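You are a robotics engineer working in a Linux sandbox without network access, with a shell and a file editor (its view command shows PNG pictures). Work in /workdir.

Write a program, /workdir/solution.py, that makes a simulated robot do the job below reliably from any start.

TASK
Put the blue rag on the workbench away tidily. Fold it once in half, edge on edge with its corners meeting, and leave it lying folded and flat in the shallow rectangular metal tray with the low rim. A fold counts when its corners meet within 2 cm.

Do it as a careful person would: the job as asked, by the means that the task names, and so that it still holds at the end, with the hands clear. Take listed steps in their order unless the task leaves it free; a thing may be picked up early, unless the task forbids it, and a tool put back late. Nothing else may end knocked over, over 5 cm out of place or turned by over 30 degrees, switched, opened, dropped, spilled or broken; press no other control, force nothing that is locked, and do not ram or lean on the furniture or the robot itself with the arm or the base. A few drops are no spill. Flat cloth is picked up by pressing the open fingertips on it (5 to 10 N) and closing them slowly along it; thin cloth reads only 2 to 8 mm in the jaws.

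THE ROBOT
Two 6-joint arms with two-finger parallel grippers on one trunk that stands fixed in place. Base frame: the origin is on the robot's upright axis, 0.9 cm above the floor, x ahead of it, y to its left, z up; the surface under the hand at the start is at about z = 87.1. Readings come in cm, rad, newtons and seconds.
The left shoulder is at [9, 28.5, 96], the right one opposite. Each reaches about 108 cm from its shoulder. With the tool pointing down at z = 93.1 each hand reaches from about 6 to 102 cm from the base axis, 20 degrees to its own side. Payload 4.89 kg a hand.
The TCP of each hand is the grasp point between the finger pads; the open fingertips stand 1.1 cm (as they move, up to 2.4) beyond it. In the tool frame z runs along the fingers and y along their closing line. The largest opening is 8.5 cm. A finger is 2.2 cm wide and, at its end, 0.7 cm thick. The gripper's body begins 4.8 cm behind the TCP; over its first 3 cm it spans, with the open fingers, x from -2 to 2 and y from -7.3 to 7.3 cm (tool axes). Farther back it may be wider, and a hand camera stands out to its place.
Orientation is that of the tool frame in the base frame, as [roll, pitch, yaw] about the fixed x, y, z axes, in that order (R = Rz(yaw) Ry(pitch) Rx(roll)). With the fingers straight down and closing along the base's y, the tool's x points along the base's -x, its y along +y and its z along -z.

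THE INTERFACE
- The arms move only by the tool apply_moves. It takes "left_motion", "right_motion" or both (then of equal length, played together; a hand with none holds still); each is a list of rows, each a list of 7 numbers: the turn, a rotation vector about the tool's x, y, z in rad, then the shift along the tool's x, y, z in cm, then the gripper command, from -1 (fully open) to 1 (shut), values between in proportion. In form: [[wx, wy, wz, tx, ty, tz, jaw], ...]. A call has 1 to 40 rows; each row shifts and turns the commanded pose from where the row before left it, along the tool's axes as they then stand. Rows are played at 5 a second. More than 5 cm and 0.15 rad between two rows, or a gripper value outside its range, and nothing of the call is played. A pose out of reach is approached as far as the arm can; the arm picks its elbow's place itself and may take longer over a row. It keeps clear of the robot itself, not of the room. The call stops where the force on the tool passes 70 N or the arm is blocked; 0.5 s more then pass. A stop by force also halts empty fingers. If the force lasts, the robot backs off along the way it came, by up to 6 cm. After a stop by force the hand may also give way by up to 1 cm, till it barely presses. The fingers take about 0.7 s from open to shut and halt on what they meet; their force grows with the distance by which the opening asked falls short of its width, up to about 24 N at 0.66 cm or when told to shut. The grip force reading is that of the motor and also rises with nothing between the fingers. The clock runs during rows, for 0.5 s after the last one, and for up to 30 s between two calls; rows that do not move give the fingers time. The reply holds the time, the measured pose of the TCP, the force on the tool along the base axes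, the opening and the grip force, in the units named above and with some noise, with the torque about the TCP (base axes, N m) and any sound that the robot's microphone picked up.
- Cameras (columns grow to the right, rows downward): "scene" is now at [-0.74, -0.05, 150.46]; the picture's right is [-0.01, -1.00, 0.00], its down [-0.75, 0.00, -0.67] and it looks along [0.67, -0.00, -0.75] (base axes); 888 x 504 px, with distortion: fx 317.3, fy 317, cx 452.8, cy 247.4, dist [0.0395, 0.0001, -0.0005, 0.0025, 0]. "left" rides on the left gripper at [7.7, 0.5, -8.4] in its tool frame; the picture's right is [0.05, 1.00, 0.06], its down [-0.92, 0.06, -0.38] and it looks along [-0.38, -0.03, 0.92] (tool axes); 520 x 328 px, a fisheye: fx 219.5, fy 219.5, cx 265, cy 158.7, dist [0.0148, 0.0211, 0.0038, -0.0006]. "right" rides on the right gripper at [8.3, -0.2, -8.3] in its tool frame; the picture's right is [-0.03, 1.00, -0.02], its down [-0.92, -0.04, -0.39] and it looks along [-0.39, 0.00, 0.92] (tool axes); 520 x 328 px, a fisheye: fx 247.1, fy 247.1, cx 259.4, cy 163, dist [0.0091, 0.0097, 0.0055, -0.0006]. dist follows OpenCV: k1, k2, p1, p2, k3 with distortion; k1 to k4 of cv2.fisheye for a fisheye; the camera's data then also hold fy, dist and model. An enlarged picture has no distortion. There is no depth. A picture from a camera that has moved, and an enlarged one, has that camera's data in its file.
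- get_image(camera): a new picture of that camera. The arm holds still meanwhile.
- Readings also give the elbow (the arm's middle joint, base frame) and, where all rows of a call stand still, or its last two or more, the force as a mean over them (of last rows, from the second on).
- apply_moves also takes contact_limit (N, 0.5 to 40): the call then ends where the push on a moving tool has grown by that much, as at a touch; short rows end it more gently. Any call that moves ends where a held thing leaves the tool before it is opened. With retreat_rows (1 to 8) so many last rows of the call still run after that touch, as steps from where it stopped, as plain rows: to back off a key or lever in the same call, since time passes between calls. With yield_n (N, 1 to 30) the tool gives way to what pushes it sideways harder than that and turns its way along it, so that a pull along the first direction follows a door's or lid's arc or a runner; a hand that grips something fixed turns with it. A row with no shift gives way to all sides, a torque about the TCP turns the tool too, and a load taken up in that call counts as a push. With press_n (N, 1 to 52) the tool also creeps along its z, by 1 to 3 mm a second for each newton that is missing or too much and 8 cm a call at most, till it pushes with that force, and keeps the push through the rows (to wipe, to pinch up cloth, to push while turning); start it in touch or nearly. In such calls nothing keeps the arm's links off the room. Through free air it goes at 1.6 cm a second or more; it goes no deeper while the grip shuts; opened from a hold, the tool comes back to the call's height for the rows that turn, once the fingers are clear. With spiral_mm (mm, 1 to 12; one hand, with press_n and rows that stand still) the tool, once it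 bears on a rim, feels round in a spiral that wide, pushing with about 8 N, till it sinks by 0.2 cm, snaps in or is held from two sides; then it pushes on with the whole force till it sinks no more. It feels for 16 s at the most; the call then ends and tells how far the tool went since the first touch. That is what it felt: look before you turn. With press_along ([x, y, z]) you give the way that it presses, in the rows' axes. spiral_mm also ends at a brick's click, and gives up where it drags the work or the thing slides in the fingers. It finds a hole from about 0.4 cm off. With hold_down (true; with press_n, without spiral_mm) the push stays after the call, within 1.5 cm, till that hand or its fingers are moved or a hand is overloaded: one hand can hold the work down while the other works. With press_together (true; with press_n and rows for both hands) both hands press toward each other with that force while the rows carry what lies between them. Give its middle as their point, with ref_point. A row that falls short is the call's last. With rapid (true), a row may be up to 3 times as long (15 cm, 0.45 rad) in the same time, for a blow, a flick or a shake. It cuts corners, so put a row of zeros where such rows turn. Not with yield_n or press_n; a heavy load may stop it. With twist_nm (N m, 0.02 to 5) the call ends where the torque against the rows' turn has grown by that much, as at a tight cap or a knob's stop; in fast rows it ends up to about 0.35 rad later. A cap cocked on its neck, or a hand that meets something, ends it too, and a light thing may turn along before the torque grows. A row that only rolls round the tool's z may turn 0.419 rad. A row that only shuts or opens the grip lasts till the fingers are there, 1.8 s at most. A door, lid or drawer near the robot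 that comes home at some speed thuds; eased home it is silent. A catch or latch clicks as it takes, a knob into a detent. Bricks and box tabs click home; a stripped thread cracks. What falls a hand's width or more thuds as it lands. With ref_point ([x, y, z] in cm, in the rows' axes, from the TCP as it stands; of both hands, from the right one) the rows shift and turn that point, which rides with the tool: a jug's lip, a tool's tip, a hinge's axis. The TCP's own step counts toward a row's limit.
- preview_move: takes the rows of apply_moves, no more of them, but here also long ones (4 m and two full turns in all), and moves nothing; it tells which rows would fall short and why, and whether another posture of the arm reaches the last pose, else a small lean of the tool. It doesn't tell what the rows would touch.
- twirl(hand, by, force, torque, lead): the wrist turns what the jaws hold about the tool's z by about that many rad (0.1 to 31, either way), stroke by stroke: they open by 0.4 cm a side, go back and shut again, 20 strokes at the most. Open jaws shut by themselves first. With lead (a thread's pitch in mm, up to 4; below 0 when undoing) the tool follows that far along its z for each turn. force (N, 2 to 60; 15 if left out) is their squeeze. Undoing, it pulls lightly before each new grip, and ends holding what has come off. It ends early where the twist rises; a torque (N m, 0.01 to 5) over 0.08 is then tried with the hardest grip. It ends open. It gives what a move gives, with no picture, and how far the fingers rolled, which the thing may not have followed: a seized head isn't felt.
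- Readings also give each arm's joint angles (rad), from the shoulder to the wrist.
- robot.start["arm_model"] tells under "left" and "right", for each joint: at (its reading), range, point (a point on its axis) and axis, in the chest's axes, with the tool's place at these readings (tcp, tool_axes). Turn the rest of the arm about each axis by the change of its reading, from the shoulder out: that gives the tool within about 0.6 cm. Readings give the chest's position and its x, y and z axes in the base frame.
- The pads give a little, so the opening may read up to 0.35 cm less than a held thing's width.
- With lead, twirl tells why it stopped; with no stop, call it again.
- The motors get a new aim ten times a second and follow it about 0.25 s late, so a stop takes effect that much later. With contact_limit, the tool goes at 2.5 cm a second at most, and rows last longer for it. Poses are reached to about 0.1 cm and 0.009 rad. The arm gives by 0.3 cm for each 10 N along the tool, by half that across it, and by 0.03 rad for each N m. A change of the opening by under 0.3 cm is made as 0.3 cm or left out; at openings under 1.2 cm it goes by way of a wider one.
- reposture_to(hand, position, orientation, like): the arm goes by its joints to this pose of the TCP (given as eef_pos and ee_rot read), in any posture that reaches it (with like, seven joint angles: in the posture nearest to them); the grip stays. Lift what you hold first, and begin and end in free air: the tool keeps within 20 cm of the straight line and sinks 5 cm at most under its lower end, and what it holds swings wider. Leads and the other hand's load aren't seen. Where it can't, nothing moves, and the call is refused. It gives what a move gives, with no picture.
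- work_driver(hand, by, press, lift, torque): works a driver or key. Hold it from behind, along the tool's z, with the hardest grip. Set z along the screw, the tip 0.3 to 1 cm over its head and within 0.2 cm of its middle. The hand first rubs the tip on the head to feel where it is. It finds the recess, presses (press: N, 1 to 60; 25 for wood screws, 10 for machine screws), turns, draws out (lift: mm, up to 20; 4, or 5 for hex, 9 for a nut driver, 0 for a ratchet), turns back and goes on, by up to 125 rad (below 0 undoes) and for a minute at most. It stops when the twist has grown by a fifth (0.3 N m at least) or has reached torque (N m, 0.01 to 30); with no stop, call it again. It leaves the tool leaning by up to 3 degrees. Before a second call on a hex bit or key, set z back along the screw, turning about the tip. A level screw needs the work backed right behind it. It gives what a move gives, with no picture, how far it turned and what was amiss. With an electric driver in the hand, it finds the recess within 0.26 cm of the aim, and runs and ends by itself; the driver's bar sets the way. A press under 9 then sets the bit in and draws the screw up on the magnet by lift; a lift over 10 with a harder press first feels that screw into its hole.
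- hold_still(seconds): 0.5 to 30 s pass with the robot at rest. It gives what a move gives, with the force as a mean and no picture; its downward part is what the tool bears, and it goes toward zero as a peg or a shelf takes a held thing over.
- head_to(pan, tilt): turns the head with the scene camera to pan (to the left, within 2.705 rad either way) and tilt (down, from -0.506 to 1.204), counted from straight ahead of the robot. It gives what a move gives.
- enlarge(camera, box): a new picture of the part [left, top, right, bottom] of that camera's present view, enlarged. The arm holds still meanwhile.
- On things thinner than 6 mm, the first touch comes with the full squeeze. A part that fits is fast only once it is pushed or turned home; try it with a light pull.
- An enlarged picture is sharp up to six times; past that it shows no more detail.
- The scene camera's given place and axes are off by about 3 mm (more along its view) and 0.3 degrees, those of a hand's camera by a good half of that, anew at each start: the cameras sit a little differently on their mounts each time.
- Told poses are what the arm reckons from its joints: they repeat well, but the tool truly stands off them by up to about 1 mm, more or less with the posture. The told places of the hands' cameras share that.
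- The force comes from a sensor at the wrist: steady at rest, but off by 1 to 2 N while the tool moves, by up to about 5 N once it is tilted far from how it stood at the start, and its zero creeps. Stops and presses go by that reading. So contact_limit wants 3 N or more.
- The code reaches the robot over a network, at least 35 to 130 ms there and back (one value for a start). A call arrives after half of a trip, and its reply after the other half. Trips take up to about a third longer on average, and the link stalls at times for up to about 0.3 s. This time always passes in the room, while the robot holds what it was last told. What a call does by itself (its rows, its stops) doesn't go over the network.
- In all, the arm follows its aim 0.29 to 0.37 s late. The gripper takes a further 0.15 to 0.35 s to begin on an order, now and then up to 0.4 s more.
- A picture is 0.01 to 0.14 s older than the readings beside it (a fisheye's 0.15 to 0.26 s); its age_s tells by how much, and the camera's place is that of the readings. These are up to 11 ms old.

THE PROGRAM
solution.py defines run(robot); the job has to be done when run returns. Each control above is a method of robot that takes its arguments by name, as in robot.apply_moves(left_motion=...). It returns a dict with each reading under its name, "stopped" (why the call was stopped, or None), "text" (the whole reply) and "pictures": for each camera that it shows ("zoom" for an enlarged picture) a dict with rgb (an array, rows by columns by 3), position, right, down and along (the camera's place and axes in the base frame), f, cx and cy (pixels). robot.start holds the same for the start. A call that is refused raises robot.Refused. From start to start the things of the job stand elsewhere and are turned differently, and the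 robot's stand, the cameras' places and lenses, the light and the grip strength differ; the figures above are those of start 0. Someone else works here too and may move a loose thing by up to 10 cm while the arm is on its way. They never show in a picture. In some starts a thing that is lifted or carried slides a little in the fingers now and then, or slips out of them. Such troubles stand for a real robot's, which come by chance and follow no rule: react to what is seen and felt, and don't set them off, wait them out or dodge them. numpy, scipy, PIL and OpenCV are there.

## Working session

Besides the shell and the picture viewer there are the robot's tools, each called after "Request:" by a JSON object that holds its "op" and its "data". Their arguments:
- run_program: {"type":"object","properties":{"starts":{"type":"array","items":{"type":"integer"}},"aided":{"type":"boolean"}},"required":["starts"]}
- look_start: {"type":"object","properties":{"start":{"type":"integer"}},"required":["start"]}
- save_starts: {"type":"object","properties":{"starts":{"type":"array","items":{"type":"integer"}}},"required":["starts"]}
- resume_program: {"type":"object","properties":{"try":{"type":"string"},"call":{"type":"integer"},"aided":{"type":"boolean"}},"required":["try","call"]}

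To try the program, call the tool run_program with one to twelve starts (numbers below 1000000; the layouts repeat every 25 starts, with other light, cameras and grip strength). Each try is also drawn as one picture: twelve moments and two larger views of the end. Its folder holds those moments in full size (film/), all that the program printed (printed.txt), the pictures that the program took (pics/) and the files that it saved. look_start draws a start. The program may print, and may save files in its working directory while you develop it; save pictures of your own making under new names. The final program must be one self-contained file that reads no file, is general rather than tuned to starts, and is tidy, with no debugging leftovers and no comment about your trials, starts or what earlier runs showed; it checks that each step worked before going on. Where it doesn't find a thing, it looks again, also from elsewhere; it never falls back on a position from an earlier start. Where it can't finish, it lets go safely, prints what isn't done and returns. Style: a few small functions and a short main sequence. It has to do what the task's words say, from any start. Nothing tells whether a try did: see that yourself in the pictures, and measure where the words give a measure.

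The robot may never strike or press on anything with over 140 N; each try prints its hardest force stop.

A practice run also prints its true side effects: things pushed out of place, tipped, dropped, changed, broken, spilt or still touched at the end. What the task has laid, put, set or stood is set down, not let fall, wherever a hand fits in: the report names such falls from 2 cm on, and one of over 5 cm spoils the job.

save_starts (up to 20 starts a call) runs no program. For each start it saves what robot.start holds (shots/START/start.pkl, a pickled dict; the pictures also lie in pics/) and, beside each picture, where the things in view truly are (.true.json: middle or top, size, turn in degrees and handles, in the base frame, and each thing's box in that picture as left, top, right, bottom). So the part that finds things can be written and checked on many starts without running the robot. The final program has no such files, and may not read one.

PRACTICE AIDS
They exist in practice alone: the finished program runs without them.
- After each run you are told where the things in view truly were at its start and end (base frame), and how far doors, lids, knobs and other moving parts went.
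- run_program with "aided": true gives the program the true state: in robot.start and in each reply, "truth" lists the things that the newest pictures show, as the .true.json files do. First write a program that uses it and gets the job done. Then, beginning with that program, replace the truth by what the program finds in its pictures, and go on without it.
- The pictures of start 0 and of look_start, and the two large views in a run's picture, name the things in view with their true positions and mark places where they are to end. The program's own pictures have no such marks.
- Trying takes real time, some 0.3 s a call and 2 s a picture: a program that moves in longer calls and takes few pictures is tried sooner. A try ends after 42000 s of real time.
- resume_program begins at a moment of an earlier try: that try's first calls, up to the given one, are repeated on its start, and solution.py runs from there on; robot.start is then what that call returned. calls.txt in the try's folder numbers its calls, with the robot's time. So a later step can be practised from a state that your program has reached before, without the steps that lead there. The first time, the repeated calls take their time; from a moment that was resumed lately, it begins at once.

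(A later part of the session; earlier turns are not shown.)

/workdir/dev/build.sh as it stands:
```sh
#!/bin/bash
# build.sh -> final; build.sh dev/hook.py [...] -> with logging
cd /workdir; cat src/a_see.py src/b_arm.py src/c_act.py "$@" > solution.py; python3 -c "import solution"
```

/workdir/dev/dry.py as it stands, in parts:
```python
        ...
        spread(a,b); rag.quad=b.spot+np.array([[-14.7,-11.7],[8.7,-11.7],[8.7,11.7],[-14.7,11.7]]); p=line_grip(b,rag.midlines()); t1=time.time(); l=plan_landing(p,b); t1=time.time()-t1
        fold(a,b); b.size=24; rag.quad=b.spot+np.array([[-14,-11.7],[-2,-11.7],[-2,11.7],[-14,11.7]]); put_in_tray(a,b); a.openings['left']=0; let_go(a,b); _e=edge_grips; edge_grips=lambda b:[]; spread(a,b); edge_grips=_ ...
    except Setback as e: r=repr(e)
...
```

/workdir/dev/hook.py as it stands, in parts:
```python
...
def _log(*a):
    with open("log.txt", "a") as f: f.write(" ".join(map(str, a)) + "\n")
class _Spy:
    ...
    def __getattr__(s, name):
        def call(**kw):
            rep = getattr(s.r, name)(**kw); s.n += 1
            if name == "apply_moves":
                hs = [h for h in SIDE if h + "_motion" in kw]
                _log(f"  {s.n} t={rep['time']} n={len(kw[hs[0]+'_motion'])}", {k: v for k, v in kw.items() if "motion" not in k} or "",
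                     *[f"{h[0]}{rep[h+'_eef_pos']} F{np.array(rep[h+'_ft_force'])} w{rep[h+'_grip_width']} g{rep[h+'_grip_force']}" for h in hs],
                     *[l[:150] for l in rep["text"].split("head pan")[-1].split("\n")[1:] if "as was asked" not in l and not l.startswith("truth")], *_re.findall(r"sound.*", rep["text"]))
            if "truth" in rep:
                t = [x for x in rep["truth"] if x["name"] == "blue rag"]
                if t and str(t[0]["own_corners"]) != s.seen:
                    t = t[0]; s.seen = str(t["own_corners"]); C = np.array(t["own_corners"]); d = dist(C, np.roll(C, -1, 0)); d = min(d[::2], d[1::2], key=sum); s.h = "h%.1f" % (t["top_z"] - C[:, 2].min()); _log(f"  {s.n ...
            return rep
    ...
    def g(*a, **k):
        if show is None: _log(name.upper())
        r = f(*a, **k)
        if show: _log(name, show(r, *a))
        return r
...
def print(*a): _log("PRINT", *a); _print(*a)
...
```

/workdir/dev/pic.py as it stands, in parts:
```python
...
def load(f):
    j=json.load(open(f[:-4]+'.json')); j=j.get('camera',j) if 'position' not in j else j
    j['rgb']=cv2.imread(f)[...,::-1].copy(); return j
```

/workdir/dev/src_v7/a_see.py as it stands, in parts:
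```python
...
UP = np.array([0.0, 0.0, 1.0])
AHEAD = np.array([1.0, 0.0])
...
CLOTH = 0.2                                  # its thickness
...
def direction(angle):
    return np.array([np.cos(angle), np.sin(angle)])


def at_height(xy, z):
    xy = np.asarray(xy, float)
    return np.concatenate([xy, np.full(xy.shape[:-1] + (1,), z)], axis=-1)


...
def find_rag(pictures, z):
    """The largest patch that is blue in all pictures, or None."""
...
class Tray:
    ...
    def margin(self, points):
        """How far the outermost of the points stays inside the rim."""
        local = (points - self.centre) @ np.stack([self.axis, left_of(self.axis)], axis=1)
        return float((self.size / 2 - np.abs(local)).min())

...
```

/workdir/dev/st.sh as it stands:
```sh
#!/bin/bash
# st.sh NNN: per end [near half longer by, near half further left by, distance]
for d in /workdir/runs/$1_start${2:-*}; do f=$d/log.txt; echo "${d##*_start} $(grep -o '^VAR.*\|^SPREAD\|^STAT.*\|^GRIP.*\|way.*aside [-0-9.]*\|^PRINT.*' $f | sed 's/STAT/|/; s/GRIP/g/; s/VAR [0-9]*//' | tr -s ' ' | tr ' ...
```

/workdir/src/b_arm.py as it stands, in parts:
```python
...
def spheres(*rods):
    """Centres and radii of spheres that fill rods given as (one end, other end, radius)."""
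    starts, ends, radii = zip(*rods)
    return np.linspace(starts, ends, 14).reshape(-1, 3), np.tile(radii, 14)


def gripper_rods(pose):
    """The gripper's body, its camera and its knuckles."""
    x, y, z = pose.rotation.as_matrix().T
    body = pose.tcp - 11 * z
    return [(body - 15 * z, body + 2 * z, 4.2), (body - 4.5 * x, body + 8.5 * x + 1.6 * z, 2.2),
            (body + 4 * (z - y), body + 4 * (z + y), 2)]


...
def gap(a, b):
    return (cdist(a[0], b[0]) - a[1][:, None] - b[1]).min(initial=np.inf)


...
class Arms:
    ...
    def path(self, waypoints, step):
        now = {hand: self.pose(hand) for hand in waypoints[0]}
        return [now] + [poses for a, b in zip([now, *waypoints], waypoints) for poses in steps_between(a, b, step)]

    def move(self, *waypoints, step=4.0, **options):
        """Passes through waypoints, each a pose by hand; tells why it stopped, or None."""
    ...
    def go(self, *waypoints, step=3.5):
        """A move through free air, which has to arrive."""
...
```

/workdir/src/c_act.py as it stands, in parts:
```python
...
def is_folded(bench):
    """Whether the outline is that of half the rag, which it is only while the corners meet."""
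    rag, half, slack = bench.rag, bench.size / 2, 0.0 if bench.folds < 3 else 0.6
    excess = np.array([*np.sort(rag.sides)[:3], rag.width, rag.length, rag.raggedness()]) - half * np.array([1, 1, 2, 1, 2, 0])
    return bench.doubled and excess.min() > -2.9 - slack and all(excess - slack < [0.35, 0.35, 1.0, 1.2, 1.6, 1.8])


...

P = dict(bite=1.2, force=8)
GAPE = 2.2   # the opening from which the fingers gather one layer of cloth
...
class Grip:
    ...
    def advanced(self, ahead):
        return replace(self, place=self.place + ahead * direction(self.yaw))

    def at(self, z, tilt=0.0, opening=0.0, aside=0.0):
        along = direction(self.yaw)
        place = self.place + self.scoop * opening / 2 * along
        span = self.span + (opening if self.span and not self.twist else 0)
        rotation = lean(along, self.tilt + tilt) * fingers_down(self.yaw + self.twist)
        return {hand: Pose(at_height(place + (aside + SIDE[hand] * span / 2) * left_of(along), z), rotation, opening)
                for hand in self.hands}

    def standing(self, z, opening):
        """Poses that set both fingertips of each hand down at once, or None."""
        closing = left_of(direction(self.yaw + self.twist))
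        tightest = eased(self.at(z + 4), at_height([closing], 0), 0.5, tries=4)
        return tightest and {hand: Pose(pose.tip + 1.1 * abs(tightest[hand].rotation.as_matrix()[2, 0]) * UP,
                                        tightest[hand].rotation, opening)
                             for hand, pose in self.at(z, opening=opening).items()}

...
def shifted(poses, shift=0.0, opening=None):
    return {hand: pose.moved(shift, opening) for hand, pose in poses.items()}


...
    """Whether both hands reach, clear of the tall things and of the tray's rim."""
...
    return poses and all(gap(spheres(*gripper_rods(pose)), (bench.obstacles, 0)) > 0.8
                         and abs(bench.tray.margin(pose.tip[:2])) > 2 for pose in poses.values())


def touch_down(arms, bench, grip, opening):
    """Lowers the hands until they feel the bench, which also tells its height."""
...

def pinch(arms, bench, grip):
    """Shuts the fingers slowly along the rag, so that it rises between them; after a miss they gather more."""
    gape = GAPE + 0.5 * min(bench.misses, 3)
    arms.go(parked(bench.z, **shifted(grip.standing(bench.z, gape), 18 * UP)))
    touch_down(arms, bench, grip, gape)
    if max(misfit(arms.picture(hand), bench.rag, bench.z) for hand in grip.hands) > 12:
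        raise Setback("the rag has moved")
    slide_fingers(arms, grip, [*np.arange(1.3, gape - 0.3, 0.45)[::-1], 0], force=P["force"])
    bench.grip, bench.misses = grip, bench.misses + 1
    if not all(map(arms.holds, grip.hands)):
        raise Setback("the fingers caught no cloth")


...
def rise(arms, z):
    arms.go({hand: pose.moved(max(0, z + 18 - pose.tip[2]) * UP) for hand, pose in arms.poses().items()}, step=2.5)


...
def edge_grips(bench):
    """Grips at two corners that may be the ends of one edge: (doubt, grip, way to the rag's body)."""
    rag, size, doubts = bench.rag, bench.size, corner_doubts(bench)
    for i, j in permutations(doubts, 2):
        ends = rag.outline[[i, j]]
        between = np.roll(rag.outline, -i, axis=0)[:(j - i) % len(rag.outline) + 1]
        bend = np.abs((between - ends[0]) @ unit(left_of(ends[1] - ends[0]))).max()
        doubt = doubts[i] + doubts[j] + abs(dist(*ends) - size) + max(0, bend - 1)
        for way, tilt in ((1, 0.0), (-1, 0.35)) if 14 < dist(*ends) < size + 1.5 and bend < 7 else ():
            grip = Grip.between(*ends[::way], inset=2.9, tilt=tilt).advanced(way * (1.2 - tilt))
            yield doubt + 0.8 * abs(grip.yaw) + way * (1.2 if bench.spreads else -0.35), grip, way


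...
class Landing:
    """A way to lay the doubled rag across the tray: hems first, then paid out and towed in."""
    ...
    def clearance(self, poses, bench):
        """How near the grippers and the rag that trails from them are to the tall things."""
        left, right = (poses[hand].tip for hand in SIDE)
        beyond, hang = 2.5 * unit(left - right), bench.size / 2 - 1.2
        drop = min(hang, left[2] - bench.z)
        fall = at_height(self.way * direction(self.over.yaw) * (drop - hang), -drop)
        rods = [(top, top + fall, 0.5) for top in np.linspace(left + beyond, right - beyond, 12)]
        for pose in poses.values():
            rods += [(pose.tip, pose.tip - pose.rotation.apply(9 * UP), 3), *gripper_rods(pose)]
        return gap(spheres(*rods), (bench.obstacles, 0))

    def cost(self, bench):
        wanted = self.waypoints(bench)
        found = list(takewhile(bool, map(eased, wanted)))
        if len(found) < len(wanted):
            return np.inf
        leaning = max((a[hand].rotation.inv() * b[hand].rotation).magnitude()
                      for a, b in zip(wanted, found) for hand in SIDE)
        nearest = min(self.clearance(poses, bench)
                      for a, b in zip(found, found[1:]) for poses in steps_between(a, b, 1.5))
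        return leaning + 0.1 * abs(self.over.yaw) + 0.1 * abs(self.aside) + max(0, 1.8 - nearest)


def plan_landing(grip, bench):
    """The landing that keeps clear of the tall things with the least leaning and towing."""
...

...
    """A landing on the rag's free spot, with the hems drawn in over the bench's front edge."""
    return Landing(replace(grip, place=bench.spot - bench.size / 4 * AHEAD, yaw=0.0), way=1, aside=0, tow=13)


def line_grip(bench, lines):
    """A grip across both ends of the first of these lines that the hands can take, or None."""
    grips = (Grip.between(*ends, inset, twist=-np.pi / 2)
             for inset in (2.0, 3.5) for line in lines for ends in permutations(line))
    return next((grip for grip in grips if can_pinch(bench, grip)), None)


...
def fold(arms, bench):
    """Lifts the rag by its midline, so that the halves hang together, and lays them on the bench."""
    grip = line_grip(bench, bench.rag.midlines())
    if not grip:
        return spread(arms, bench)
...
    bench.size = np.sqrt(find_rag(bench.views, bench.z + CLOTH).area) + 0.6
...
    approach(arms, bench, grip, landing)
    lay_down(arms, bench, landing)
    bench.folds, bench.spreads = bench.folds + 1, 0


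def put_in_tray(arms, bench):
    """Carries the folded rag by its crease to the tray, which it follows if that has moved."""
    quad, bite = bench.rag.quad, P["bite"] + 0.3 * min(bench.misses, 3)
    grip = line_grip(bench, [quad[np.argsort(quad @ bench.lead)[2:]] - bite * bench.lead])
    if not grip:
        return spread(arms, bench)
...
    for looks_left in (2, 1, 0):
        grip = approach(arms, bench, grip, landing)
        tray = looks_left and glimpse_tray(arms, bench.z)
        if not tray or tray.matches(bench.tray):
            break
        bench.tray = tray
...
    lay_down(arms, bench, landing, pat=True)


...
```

View /workdir/dev/s.png

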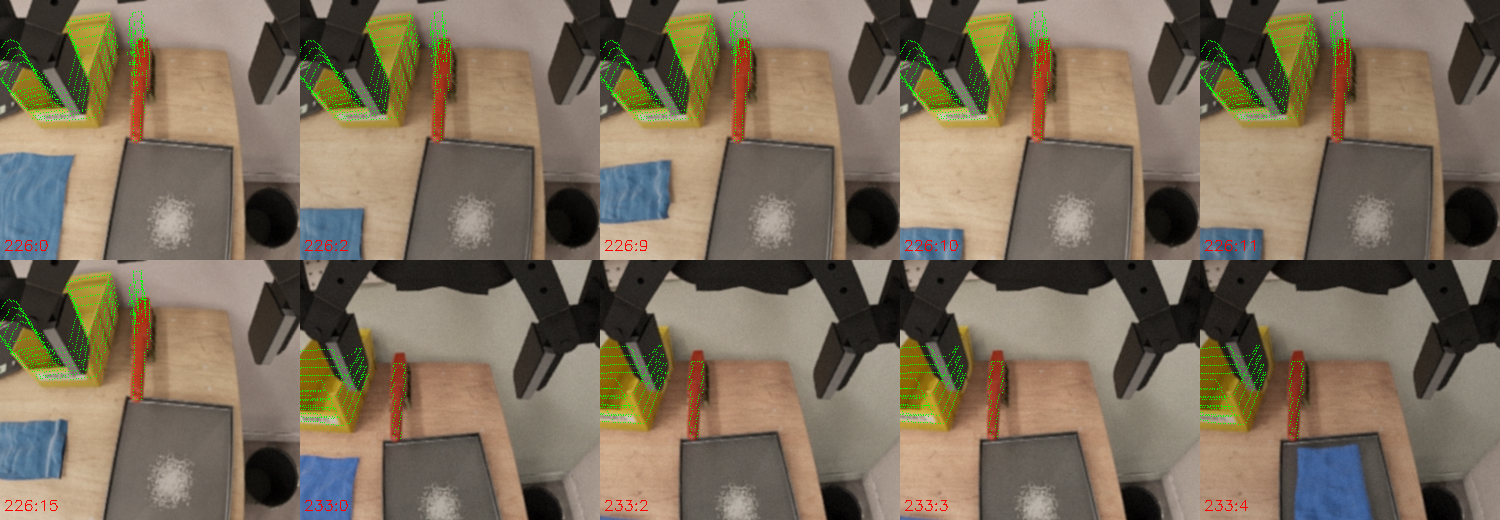

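```bash
cd /workdir && cat > dev/ed.py <<'E'
import re
class Ed:
    def __init__(e,p): e.p=p; e.s=open(p).read()
    def __enter__(e): return e
    def __exit__(e,t,*a):
        if not t: open(e.p,'w').write(e.s)
    def rep(e,a,b,n=1):
        assert e.s.count(a)>=1 and (n==0 or e.s.count(a)==n),(a,e.s.count(a)); e.s=e.s.replace(a,b)
    def func(e,name,new):
        m=re.search(r'^def '+name+r'\(.*?(?=^\n\n(?:def |# ---|@data|class )|\Z)',e.s,re.S|re.M); assert m,name
        e.s=e.s[:m.start()]+new.lstrip('\n')+e.s[m.end():]
E
python3 - <<'E'
import sys; sys.path.insert(0,'dev'); from ed import Ed
with Ed('src/c_act.py') as e:
    e.func('can_pinch','''
def clearance(bench, poses, *rods):
    """How near the hands, and any further rods, are to the tall things."""
    for pose in poses.values():
        fingers = [(pose.tip, pose.tip + pose.rotation.apply([0, out, -8]), 3) for out in (-2.5, 2.5)]
        rods += (*fingers, *gripper_rods(pose))
    return gap(spheres(*rods), (bench.obstacles, 0))


def can_pinch(bench, grip):
    """Whether the hands reach, clear of the tall things and of the tray's rim."""
    poses = grip.standing(bench.z, GAPE) if abs(grip.yaw) < 2.4 and grip.yaw + grip.twist > -2.8 else None
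    return (poses and clearance(bench, poses) > 0.8
            and all(abs(bench.tray.margin(pose.tip[:2])) > 2 for pose in poses.values()))
''')
    e.rep('''        rods = [(top, top + fall, 0.5) for top in np.linspace(left + beyond, right - beyond, 12)]
        for pose in poses.values():
            rods += [(pose.tip, pose.tip - pose.rotation.apply(9 * UP), 3), *gripper_rods(pose)]
        return gap(spheres(*rods), (bench.obstacles, 0))
''','''        return clearance(bench, poses, *((top, top + fall, 0.5) for top in np.linspace(left + beyond, right - beyond, 12)))
''')
    e.rep('''        return leaning + 0.1 * abs(self.over.yaw) + 0.1 * abs(self.aside) + max(0, 1.8 - nearest)''',
'''        turned_over = self.way * self.over.scoop < 0
        return leaning + 0.1 * (abs(self.over.yaw) + abs(self.aside)) + 0.5 * turned_over + max(0, 1.8 - nearest)''')
    e.func('bench_landing','''
def bench_landing(grip, bench):
    """A landing on the rag's free spot, with the side up that will be up in the tray."""
    way = plan_landing(grip, bench).way
    return Landing(replace(grip, place=bench.spot - bench.size / 4 * AHEAD, yaw=0.0), way, aside=0, tow=10 + 3 * way)
''')
    e.rep('''    pinch(arms, bench, grip)
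    bench.size = np.sqrt(find_rag(bench.views, bench.z + CLOTH).area) + 0.6
    landing = bench_landing(grip, bench)
''','''    landing = bench_landing(grip, bench)
    pinch(arms, bench, grip.advanced(0.1))
    if not bench.folds:
        bench.size = find_rag(bench.views, bench.z + CLOTH).sides.max() + 0.4
''')
    e.rep('''    landing = plan_landing(grip, bench)
    pinch(arms, bench, replace(grip, scoop=np.sign(bench.lead @ direction(grip.yaw))))
''','''    grip.scoop = np.sign(bench.lead @ direction(grip.yaw))
    landing = plan_landing(grip, bench)
    pinch(arms, bench, grip)
''')
    e.rep('[0.35, 0.35, 1.0, 1.2, 1.6, 1.8]','[0.5, 0.5, 1.0, 1.3, 1.6, 1.8]')
    e.rep('0.0 if bench.folds < 3 else 0.6','0.3 * max(0, bench.folds - 1)')
    e.rep('P = dict(bite=1.2, force=8)','P = dict(bite=1.1, force=8, deep=1.2)')
    e.rep('.advanced(way * (1.2 - tilt))','.advanced(way * (P["deep"] - tilt))')
with Ed('dev/hook.py') as e:
    e.rep('''            if "truth" in rep:
''','''            if "truth" in rep:
                b = [x for x in rep["truth"] if x["name"] == "hand brush"]
                if b and b[0]["middle"] != s.__dict__.get("brush"): s.brush = b[0]["middle"]; _log("  BRUSH", s.n, s.brush)
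''')
with Ed('dev/dry.py') as e:
    e.rep("b.spot+np.array([[-14,-11.7],[-2,-11.7],[-2,11.7],[-14,11.7]])","b.spot+np.array([[-12,-11.7],[0,-11.7],[0,11.7],[-12,11.7]])")
E
cat > dev/var.py <<'E'

MOST_STEPS = 6
VAR = {0: dict(un=(2.8, 8)), 1: dict(un=(2.8, 4)), 3: dict(slide=3), 6: dict(un=(2.8, 4)), 8: dict(un=(1.9, 4)), 9: dict(slide=2), 11: dict(un=(2.2, 2.5))}
_look2, _spread2, _done = look, spread, set()
def look(arms, bench):
    _look2(arms, bench)
    if "rej" not in _done and is_folded(bench):
        _done.add("rej"); bench.doubled = False; _log("PRINT forced reject")
        if "slide" in P:
            q = bench.rag.quad; g = line_grip(bench, [q[np.argsort(q @ bench.lead)[:2]] + 2 * bench.lead])
            arms.go(g.at(bench.z + 12)); touch_down(arms, bench, g, 0); now = arms.poses()
            arms.move(*[now] * 4, shifted(now, at_height(4 * bench.lead, 0)), step=0.5, press_n=P["slide"]); rise(arms, bench.z); _look2(arms, bench)
def spread(arms, bench):
    if "un" in P and bench.rag.area < 0.6 * bench.size ** 2: P["deep"], P["force"] = P["un"]
    try: _spread2(arms, bench)
    finally: P["deep"], P["force"] = 1.2, 8
E
python3 - <<'E'
import json,glob
T=[t for f in glob.glob('/workdir/shots/1/pics/*.true.json') for t in (lambda j:j['things'] if isinstance(j,dict) else j)(json.load(open(f)))]
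print([list(t) for t in T if t['name']=='hand brush'][:1])
E
dev/build.sh dev/hook.py dev/var.py && python3 dev/dry.py | sed 's/[()]//g' | cut -c1-150
```

```text
[]
0 1126 [0.2, 0.1, 1, True, 1.0, 0.1, -1, True, 1.6, -1.5, 1, True] ok yaw 1.52 way -1 aside 6.0 cost 1.03 t1.7 516 -0.1 0.5 6.1
2 1242 [-0.0, 0.0, 1, True, 1.6, 1.6, 1, True, 2.2, -1.5, -1, True] ok yaw 1.38 way -1 aside 6.0 cost 0.96 t1.7 487 -0.0 0.5 6.1
3 925 [0.0, 0.1, 1, True, 0.9, 0.1, -1, True, 1.6, -1.4, 1, True] ok yaw 1.62 way -1 aside 4.5 cost 0.88 t1.7 519 -0.1 0.5 6.3
4 2161 [0.1, -0.0, 1, True, 2.7, -0.2, -1, True, 3.0, -1.7, 1, True] ok yaw 1.69 way -1 aside 4.5 cost 1.16 t2.1 491 -0.2 0.5 7.2
5 1674 [0.1, 0.1, 1, True, 1.6, -1.5, 1, True, 2.4, 1.6, -1, True] ok yaw -0.17 way 1 aside 0.0 cost 0.49 t1.5 500 -0.2 0.5 5.4
6 1347 [0.1, 0.0, 1, True, 0.7, 0.0, -1, True, 1.3, 1.6, 1, False] ok yaw 0.28 way 1 aside 0.0 cost 0.48 t1.6 501 -0.2 0.52 5.8
7 1236 [0.4, 0.1, 1, True, 1.9, 1.7, 1, True, 2.4, -1.4, -1, True] ok yaw 1.62 way -1 aside 1.5 cost 0.69 t1.8 500 -0.2 0.5 6.6
10 1054 [0.6, 0.2, 1, True, 1.7, 0.3, -1, True, 2.1, 1.9, 1, False] ok yaw 1.69 way -1 aside 3.0 cost 1.14 t1.7 523 -0.2 0.61 6.5
1 1533 [-0.1, -0.1, 1, True, 0.8, -0.1, -1, True, 1.4, 1.5, 1, True] ok yaw 1.40 way -1 aside 4.5 cost 1.09 t1.9 495 -0.1 0.5 6.6
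8 814 [0.2, 0.1, 1, True, 1.0, 0.1, -1, True, 1.7, -1.4, 1, True] ok yaw 1.75 way -1 aside 4.5 cost 0.98 t2.2 520 -0.3 0.56 7.9
12 1197 [0.6, -0.0, -1, True, 1.3, 1.6, 1, True, 2.0, -1.6, -1, True] ok yaw 1.17 way -1 aside 0.0 cost 0.21 t1.2 527 -0.2 0.46 4.7
```

```bash
cd /workdir && sed -i 's/b\[0\]\["middle"\]/b[0].get("middle")/g' dev/hook.py && dev/build.sh dev/hook.py dev/var.py && grep -c 'get("middle")' solution.py
```

```text
1
```

Request:
{"op": "run_program", "data": {"starts": [250,251,253,256,258,259,261], "aided": true}}

```text
start 250: the program ran to its end; ended at 295 s after 154 calls; force stops 0; side effects: none; picture: runs/025_start250/film.png
truly, at the start (base frame, cm): blue rag middle [72.2, 10.3, 87.1], its own corners [[61.4, -3.4, 87.1], [85.2, -0.8, 87.2], [82.7, 23.3, 87.1], [58.9, 20.6, 87.2]], 100% lying open; hatch lid pan top [75.8, -22.5, 87.2], turned -3.0 degrees; rough welded bracket middle [59.8, 48.4, 87.7], turned 4.0 degrees; hatch lid pan middle [75.8, -22.5, 87.9], turned -3.0 degrees; sander switch middle [77.8, 54.8, 91.3], turned to -0.0 degrees (shut 0.0, open 36.0); parts scale tare button middle [89.2, 21.2, 89.0], slid to -0.0 (shut 0.0, open 0.2); sanding disc middle [88.3, 56.2, 99.6], turned to 0.0 degrees (shut 0.0, open 360.0)
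truly, at the end (base frame, cm): blue rag middle [75.7, -22.6, 87.9], its own corners [[63.8, -16.8, 87.5], [87.0, -17.2, 88.3], [86.6, -17.3, 89.8], [64.6, -16.7, 89.1]], 50% lying open; hatch lid pan top [75.8, -22.5, 87.2], turned -3.0 degrees; hatch lid pan middle [75.8, -22.5, 87.9], turned -3.0 degrees; hand brush middle [99.7, -14.1, 90.9], turned 7.0 degrees; parts bin middle [100.4, 1.1, 93.3], turned -90.0 degrees
truly, parts that move: sander switch turns from 0 (shut) to 36 (open) degrees: -0 at the start, -0 to -0 on the way, -0 at the end; parts scale tare button slides from 0 (shut) to 2 (open) mm: -0 at the start, -0 to -0 on the way, -0 at the end; sanding disc turns from 0 (shut) to 360 (open) degrees: 0 at the start, 0 to 0 on the way, 0 at the end; right workbench drawer slides from 0 (shut) to 385 (open) mm: 0 at the start, 0 to 0 on the way, 0 at the end
The rag lies folded in the tray.

start 251: the program ran to its end; ended at 273 s after 166 calls; force stops 0; side effects: rag has a corner folded over; picture: runs/025_start251/film.png
truly, at the start (base frame, cm): blue rag middle [73.1, -4.6, 88.0], its own corners [[60.1, -16.3, 88.0], [83.9, -17.7, 88.0], [85.6, 6.4, 88.0], [61.7, 7.8, 88.1]], 100% lying open; hatch lid pan top [70.7, -35.1, 88.1], turned -10.0 degrees; hatch lid pan middle [70.7, -35.1, 88.7], turned -10.0 degrees; rough welded bracket middle [66.9, 36.2, 88.6], turned -19.0 degrees; rough welded bracket middle [77.5, 45.0, 88.6], turned 5.0 degrees; right workbench drawer middle [77.7, -5.5, 74.1], slid to 0.0 (shut 0.0, open 38.5); sander switch middle [86.2, 38.3, 92.2], turned to -0.0 degrees (shut 0.0, open 36.0)
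truly, at the end (base frame, cm): blue rag middle [64.6, -2.1, 88.5], its own corners [[55.7, 4.2, 88.4], [56.6, -13.9, 88.4], [56.7, 3.4, 88.1], [76.0, 6.0, 91.5]], 44% lying open; hatch lid pan top [70.7, -35.1, 88.1], turned -10.0 degrees; hatch lid pan middle [70.7, -35.1, 88.7], turned -10.0 degrees; rough welded bracket middle [66.9, 36.2, 88.6], turned -19.0 degrees; sander switch middle [86.2, 38.3, 92.2], turned to -0.0 degrees (shut 0.0, open 36.0)
truly, parts that move: right workbench drawer slides from 0 (shut) to 385 (open) mm: 0 at the start, 0 to 0 on the way, 0 at the end; sander switch turns from 0 (shut) to 36 (open) degrees: -0 at the start, -0 to -0 on the way, -0 at the end; sanding disc turns from 0 (shut) to 360 (open) degrees: 0 at the start, 0 to 0 on the way, 0 at the end; parts scale tare button slides from 0 (shut) to 2 (open) mm: -0 at the start, -0 to -0 on the way, -0 at the end
Not done: the rag is not lying folded in the tray.

start 253: the program ran to its end; ended at 194 s after 127 calls; force stops 0; side effects: none; picture: runs/025_start253/film.png
truly, at the start (base frame, cm): blue rag middle [74.3, 13.7, 89.0], its own corners [[63.7, -0.2, 89.0], [87.4, 2.9, 89.1], [84.5, 26.9, 89.0], [60.8, 23.7, 89.1]], 100% lying open; hatch lid pan top [78.0, -17.4, 89.1], turned 3.0 degrees; rough welded bracket middle [67.9, 53.4, 89.6], turned -12.0 degrees; sander switch middle [79.0, 58.3, 93.2], turned to -0.0 degrees (shut 0.0, open 36.0); rough welded bracket middle [66.8, 67.5, 89.6], turned 13.0 degrees; hatch lid pan middle [78.0, -17.4, 89.8], turned 3.0 degrees
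truly, at the end (base frame, cm): blue rag middle [78.5, -17.4, 89.6], its own corners [[91.3, -11.7, 89.5], [89.9, -11.5, 89.6], [66.7, -12.2, 89.4], [67.3, -11.9, 89.4]], 51% lying open; hatch lid pan top [78.0, -17.4, 89.1], turned 3.0 degrees; hatch lid pan middle [78.0, -17.4, 89.8], turned 3.0 degrees; hand brush middle [102.0, -7.4, 92.8], turned 9.0 degrees
truly, parts that move: sander switch turns from 0 (shut) to 36 (open) degrees: -0 at the start, -0 to -0 on the way, -0 at the end; sanding disc turns from 0 (shut) to 360 (open) degrees: 0 at the start, 0 to 0 on the way, 0 at the end; parts scale tare button slides from 0 (shut) to 2 (open) mm: -0 at the start, -0 to -0 on the way, -0 at the end; right workbench drawer slides from 0 (shut) to 385 (open) mm: 0 at the start, 0 to 0 on the way, 0 at the end
The rag lies folded in the tray.

start 256: the program ran to its end; ended at 247 s after 168 calls; force stops 0; side effects: none; picture: runs/025_start256/film.png
truly, at the start (base frame, cm): blue rag middle [79.9, -0.1, 89.0], its own corners [[67.8, -12.8, 89.0], [91.7, -12.3, 89.1], [91.5, 11.8, 89.0], [67.6, 11.4, 89.1]], 100% lying open; hatch lid pan top [76.0, -33.2, 89.1], turned -74.0 degrees; rough welded bracket middle [75.8, 39.1, 89.6], turned 35.0 degrees; rough welded bracket middle [74.8, 56.7, 89.6], turned -11.0 degrees; sander switch middle [89.6, 43.6, 93.2], turned to -0.0 degrees (shut 0.0, open 36.0); hatch lid pan middle [76.0, -33.2, 89.8], turned -74.0 degrees; sanding disc middle [100.2, 44.1, 101.5], turned to 0.0 degrees (shut 0.0, open 360.0)
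truly, at the end (base frame, cm): blue rag middle [84.4, 0.0, 89.3], its own corners [[82.1, -11.8, 89.0], [74.7, -9.0, 89.5], [80.0, 13.9, 89.1], [79.7, 8.8, 89.3]], 58% lying open; hatch lid pan top [76.0, -33.2, 89.1], turned -74.0 degrees; parts scale tare button middle [96.7, 6.9, 90.9], slid to -0.0 (shut 0.0, open 0.2); hatch lid pan middle [76.0, -33.2, 89.8], turned -74.0 degrees; parts bin middle [105.5, -11.4, 95.2], turned -101.0 degrees; rough welded bracket middle [75.8, 39.1, 89.6], turned 35.0 degrees; parts scale middle [106.5, 10.0, 89.9], turned -105.0 degrees; hand brush middle [104.9, -28.0, 92.8], turned 2.0 degrees; sanding disc middle [100.2, 44.1, 101.5], turned to 0.0 degrees (shut 0.0, open 360.0); sander switch middle [89.6, 43.6, 93.2], turned to -0.0 degrees (shut 0.0, open 36.0)
truly, parts that move: sander switch turns from 0 (shut) to 36 (open) degrees: -0 at the start, -0 to -0 on the way, -0 at the end; sanding disc turns from 0 (shut) to 360 (open) degrees: 0 at the start, 0 to 0 on the way, 0 at the end; parts scale tare button slides from 0 (shut) to 2 (open) mm: -0 at the start, -0 to -0 on the way, -0 at the end; right workbench drawer slides from 0 (shut) to 385 (open) mm: 0 at the start, 0 to 0 on the way, 0 at the end
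Setback: the fingers caught no cloth
Not done: the rag is not lying folded in the tray.

start 258: the program ran to its end; ended at 246 s after 152 calls; force stops 0; side effects: none; picture: runs/025_start258/film.png
truly, at the start (base frame, cm): blue rag middle [78.8, 13.6, 88.1], its own corners [[68.2, -0.3, 88.1], [91.9, 2.8, 88.1], [89.0, 26.7, 88.1], [65.3, 23.7, 88.2]], 100% lying open; hatch lid pan top [83.1, -13.7, 88.2], turned 10.0 degrees; hatch lid pan middle [83.1, -13.7, 88.8], turned 10.0 degrees; rough welded bracket middle [70.8, 51.0, 88.7], turned 75.0 degrees
truly, at the end (base frame, cm): blue rag middle [72.8, 13.5, 88.4], its own corners [[78.1, 1.4, 89.0], [78.6, 24.4, 88.5], [77.7, 25.4, 88.6], [78.6, 2.9, 89.6]], 52% lying open; hatch lid pan top [83.1, -13.7, 88.2], turned 10.0 degrees; hatch lid pan middle [83.1, -13.7, 88.8], turned 10.0 degrees; rough welded bracket middle [70.8, 51.0, 88.7], turned 75.0 degrees; parts scale tare button middle [100.5, 30.6, 89.9], slid to -0.0 (shut 0.0, open 0.2); sander switch middle [83.6, 58.1, 92.3], turned to -0.0 degrees (shut 0.0, open 36.0); sanding disc middle [94.1, 59.8, 100.5], turned to 0.0 degrees (shut 0.0, open 360.0)
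truly, parts that move: parts scale tare button slides from 0 (shut) to 2 (open) mm: -0 at the start, -0 to -0 on the way, -0 at the end; sanding disc turns from 0 (shut) to 360 (open) degrees: 0 at the start, 0 to 0 on the way, 0 at the end; sander switch turns from 0 (shut) to 36 (open) degrees: -0 at the start, -0 to -0 on the way, -0 at the end; right workbench drawer slides from 0 (shut) to 385 (open) mm: 0 at the start, 0 to 0 on the way, 0 at the end
Setback: the fingers caught no cloth
Not done: the rag is folded but not in the tray.

start 259: the program ran to its end; ended at 214 s after 126 calls; force stops 0; side effects: none; picture: runs/025_start259/film.png
truly, at the start (base frame, cm): blue rag middle [78.0, 1.3, 87.8], its own corners [[65.9, -11.3, 87.8], [89.8, -11.0, 87.8], [89.6, 13.2, 87.8], [65.7, 12.8, 87.8]], 100% lying open; hatch lid pan top [73.4, -28.9, 87.9], turned -79.0 degrees; rough welded bracket middle [70.4, 36.5, 88.3], turned 64.0 degrees; hatch lid pan middle [73.4, -28.9, 88.5], turned -79.0 degrees
truly, at the end (base frame, cm): blue rag middle [72.9, -29.3, 88.3], its own corners [[69.9, -42.7, 88.4], [70.1, -42.2, 88.2], [65.5, -18.7, 88.4], [64.8, -19.7, 88.6]], 52% lying open; hatch lid pan top [73.4, -28.9, 87.9], turned -79.0 degrees; hatch lid pan middle [73.4, -28.9, 88.5], turned -79.0 degrees; hand brush middle [103.0, -24.7, 91.6], turned 2.0 degrees
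truly, parts that move: parts scale tare button slides from 0 (shut) to 2 (open) mm: -0 at the start, -0 to -0 on the way, -0 at the end; sanding disc turns from 0 (shut) to 360 (open) degrees: 0 at the start, 0 to 0 on the way, 0 at the end; sander switch turns from 0 (shut) to 36 (open) degrees: -0 at the start, -0 to -0 on the way, -0 at the end; right workbench drawer slides from 0 (shut) to 385 (open) mm: 0 at the start, 0 to 0 on the way, 0 at the end
The rag lies folded in the tray.

start 261: the program ran to its end; ended at 285 s after 158 calls; force stops 0; side effects: rag has a corner folded over; picture: runs/025_start261/film.png
truly, at the start (base frame, cm): blue rag middle [77.1, -0.1, 88.1], its own corners [[64.6, -12.4, 88.1], [88.5, -12.8, 88.1], [89.1, 11.4, 88.1], [65.2, 11.8, 88.1]], 100% lying open; hatch lid pan top [74.4, -27.6, 88.2], turned 6.0 degrees; hatch lid pan middle [74.4, -27.6, 88.8], turned 6.0 degrees; rough welded bracket middle [71.5, 41.5, 88.6], turned -2.0 degrees
truly, at the end (base frame, cm): blue rag middle [68.5, 2.7, 88.4], its own corners [[82.9, 12.9, 88.3], [60.9, 10.3, 88.1], [60.8, -11.7, 88.4], [61.2, 8.8, 88.5]], 51% lying open; hatch lid pan top [74.4, -27.6, 88.2], turned 6.0 degrees; hatch lid pan middle [74.4, -27.6, 88.8], turned 6.0 degrees; rough welded bracket middle [71.5, 41.5, 88.6], turned -2.0 degrees; sander switch middle [88.3, 43.2, 92.3], turned to -0.0 degrees (shut 0.0, open 36.0)
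truly, parts that move: sanding disc turns from 0 (shut) to 360 (open) degrees: 0 at the start, 0 to 0 on the way, 0 at the end; sander switch turns from 0 (shut) to 36 (open) degrees: -0 at the start, -0 to -0 on the way, -0 at the end; parts scale tare button slides from 0 (shut) to 2 (open) mm: -0 at the start, -0 to -0 on the way, -0 at the end; right workbench drawer slides from 0 (shut) to 385 (open) mm: 0 at the start, 0 to 0 on the way, 0 at the end
Not done: the rag is not lying folded in the tray.
```

```bash
cd /workdir && cp dev/var.py dev/var_unfold.py; dev/st.sh 025 | sed 's/SPREAD/S/g; s/PRINT//g' | cut -c1-420; W=200 python3 dev/seq.py 025_start253:2-6 025_start250:2-4 025_start259:2-6 025_start258:2-4
```

```text
250  {'un': (2.8, 8)} way -1 aside 4.5 g 0.16 0.16 | L [-0.3 -0.2 0.4] R [-0.2 -0.3 0.4] h1.7  forced reject S g 0.16 0.16 S g 0.19 S g 0.16 0.16 way -1 aside 4.5 g 0.16 0.19 | L [0. 0.8 1.9] R [-0.3 -0.2 1.1] h2.0 way -1 aside 4.5 g 0.16 0.16 | L [-0.1 0.8 1.8] R [ 0.1 -0.4 1.6] h2.4  The rag lies folded in the tray.  box 24.4x12.0 rag0.8 margin 1.5 
251  {'un': (2.8, 4)} way -1 aside 3.0 g 0.15 0.24 | L [ 0.2 -0.5 0.5] R [-0.2 -0.5 0.6] h2.0  forced reject S g 0.32 0.24 S g 0.15 0.15 S g 0.2 0.15 S g 0.2 S g 0.27 0.32  Not done: the rag is not lying folded in the tray.  box 20.2x20.1 rag1.7 margin -30.9 
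253  {'slide': 3} way -1 aside 4.5 g 0.15 0.24 | L [ 0. -0.4 0.4] R [-0.2 -0.3 0.4] h1.3  forced reject S g 0.21 0.15 way -1 aside 3.0 g 0.15 0.15 | L [ 0.1 -0.4 0.4] R [-0.9 -1.1 1.4] h1.9 way -1 aside 4.5 g 0.15 0.21 | L [ 0.3 -0.6 0.7] R [-0.3 -1.4 1.4] h1.4  The rag lies folded in the tray.  box 25.1x12.5 rag1.1 margin 0.7 
256  {'un': (2.8, 4)} way 1 aside 0.0 g 0.16 0.16 | L [ 0.7 -0.2 0.8] R [ 0.7 -0.3 0.8] h1.7  forced reject S  Setback: the fingers caught no cloth S g 0.16 0.41 S g 0.16 0.16 S g 0.27 0.35 S g 0.19 0.11  Not done: the rag is not lying folded in the tray.  box 25.1x13.9 rag1.5 margin -29.2 
258  {'un': (1.9, 4)} way -1 aside 4.5 g 0.15 0.23 | L [ 0.3 -0.5 0.6] R [-0.1 -0.5 0.5] h1.1  forced reject S g 0.11 0.3 S  Setback: the fingers caught no cloth S g 0.61 0.19 S g 0.19 0.19 way -1 aside 3.0 g 0.15 0.15 | L [-0.9 1. 1.3] R [0.5 1.5 1.7] h1.1  Not done: the rag is folded but not in the tray.  box 24.0x12.1 rag0.9 margin -31.4 
259  {'slide': 2} way 1 aside 0.0 g 0.22 0.15 | L [ 0.6 -0.4 0.7] R [ 0.2 -0.5 0.6] h1.4  forced reject S g 0.33 0.22 way 1 aside 0.0 g 0.15 0.15 | L [ 0.7 -0.7 1. ] R [ 0.2 -0.4 0.5] h1.5 way 1 aside 0.0 g 0.15 0.15 | L [ 0.9 -0.8 1.2] R [ 0.3 -0.4 0.6] h0.8  The rag lies folded in the tray.  box 24.6x12.3 rag0.7 margin 1.4 
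261  {'un': (2.2, 2.5)} way -1 aside 1.5 g 0.15 0.15 | L [-1. -0.1 1. ] R [-0.2 -0.2 0.3] h1.9  forced reject S g 0.32 0.15 S g 0.15 S g 0.15 0.25 S g 0.25 S g 0.29 0.15  Not done: the rag is not lying folded in the tray.  box 30.9x16.0 rag1.2 margin -29.0 
```

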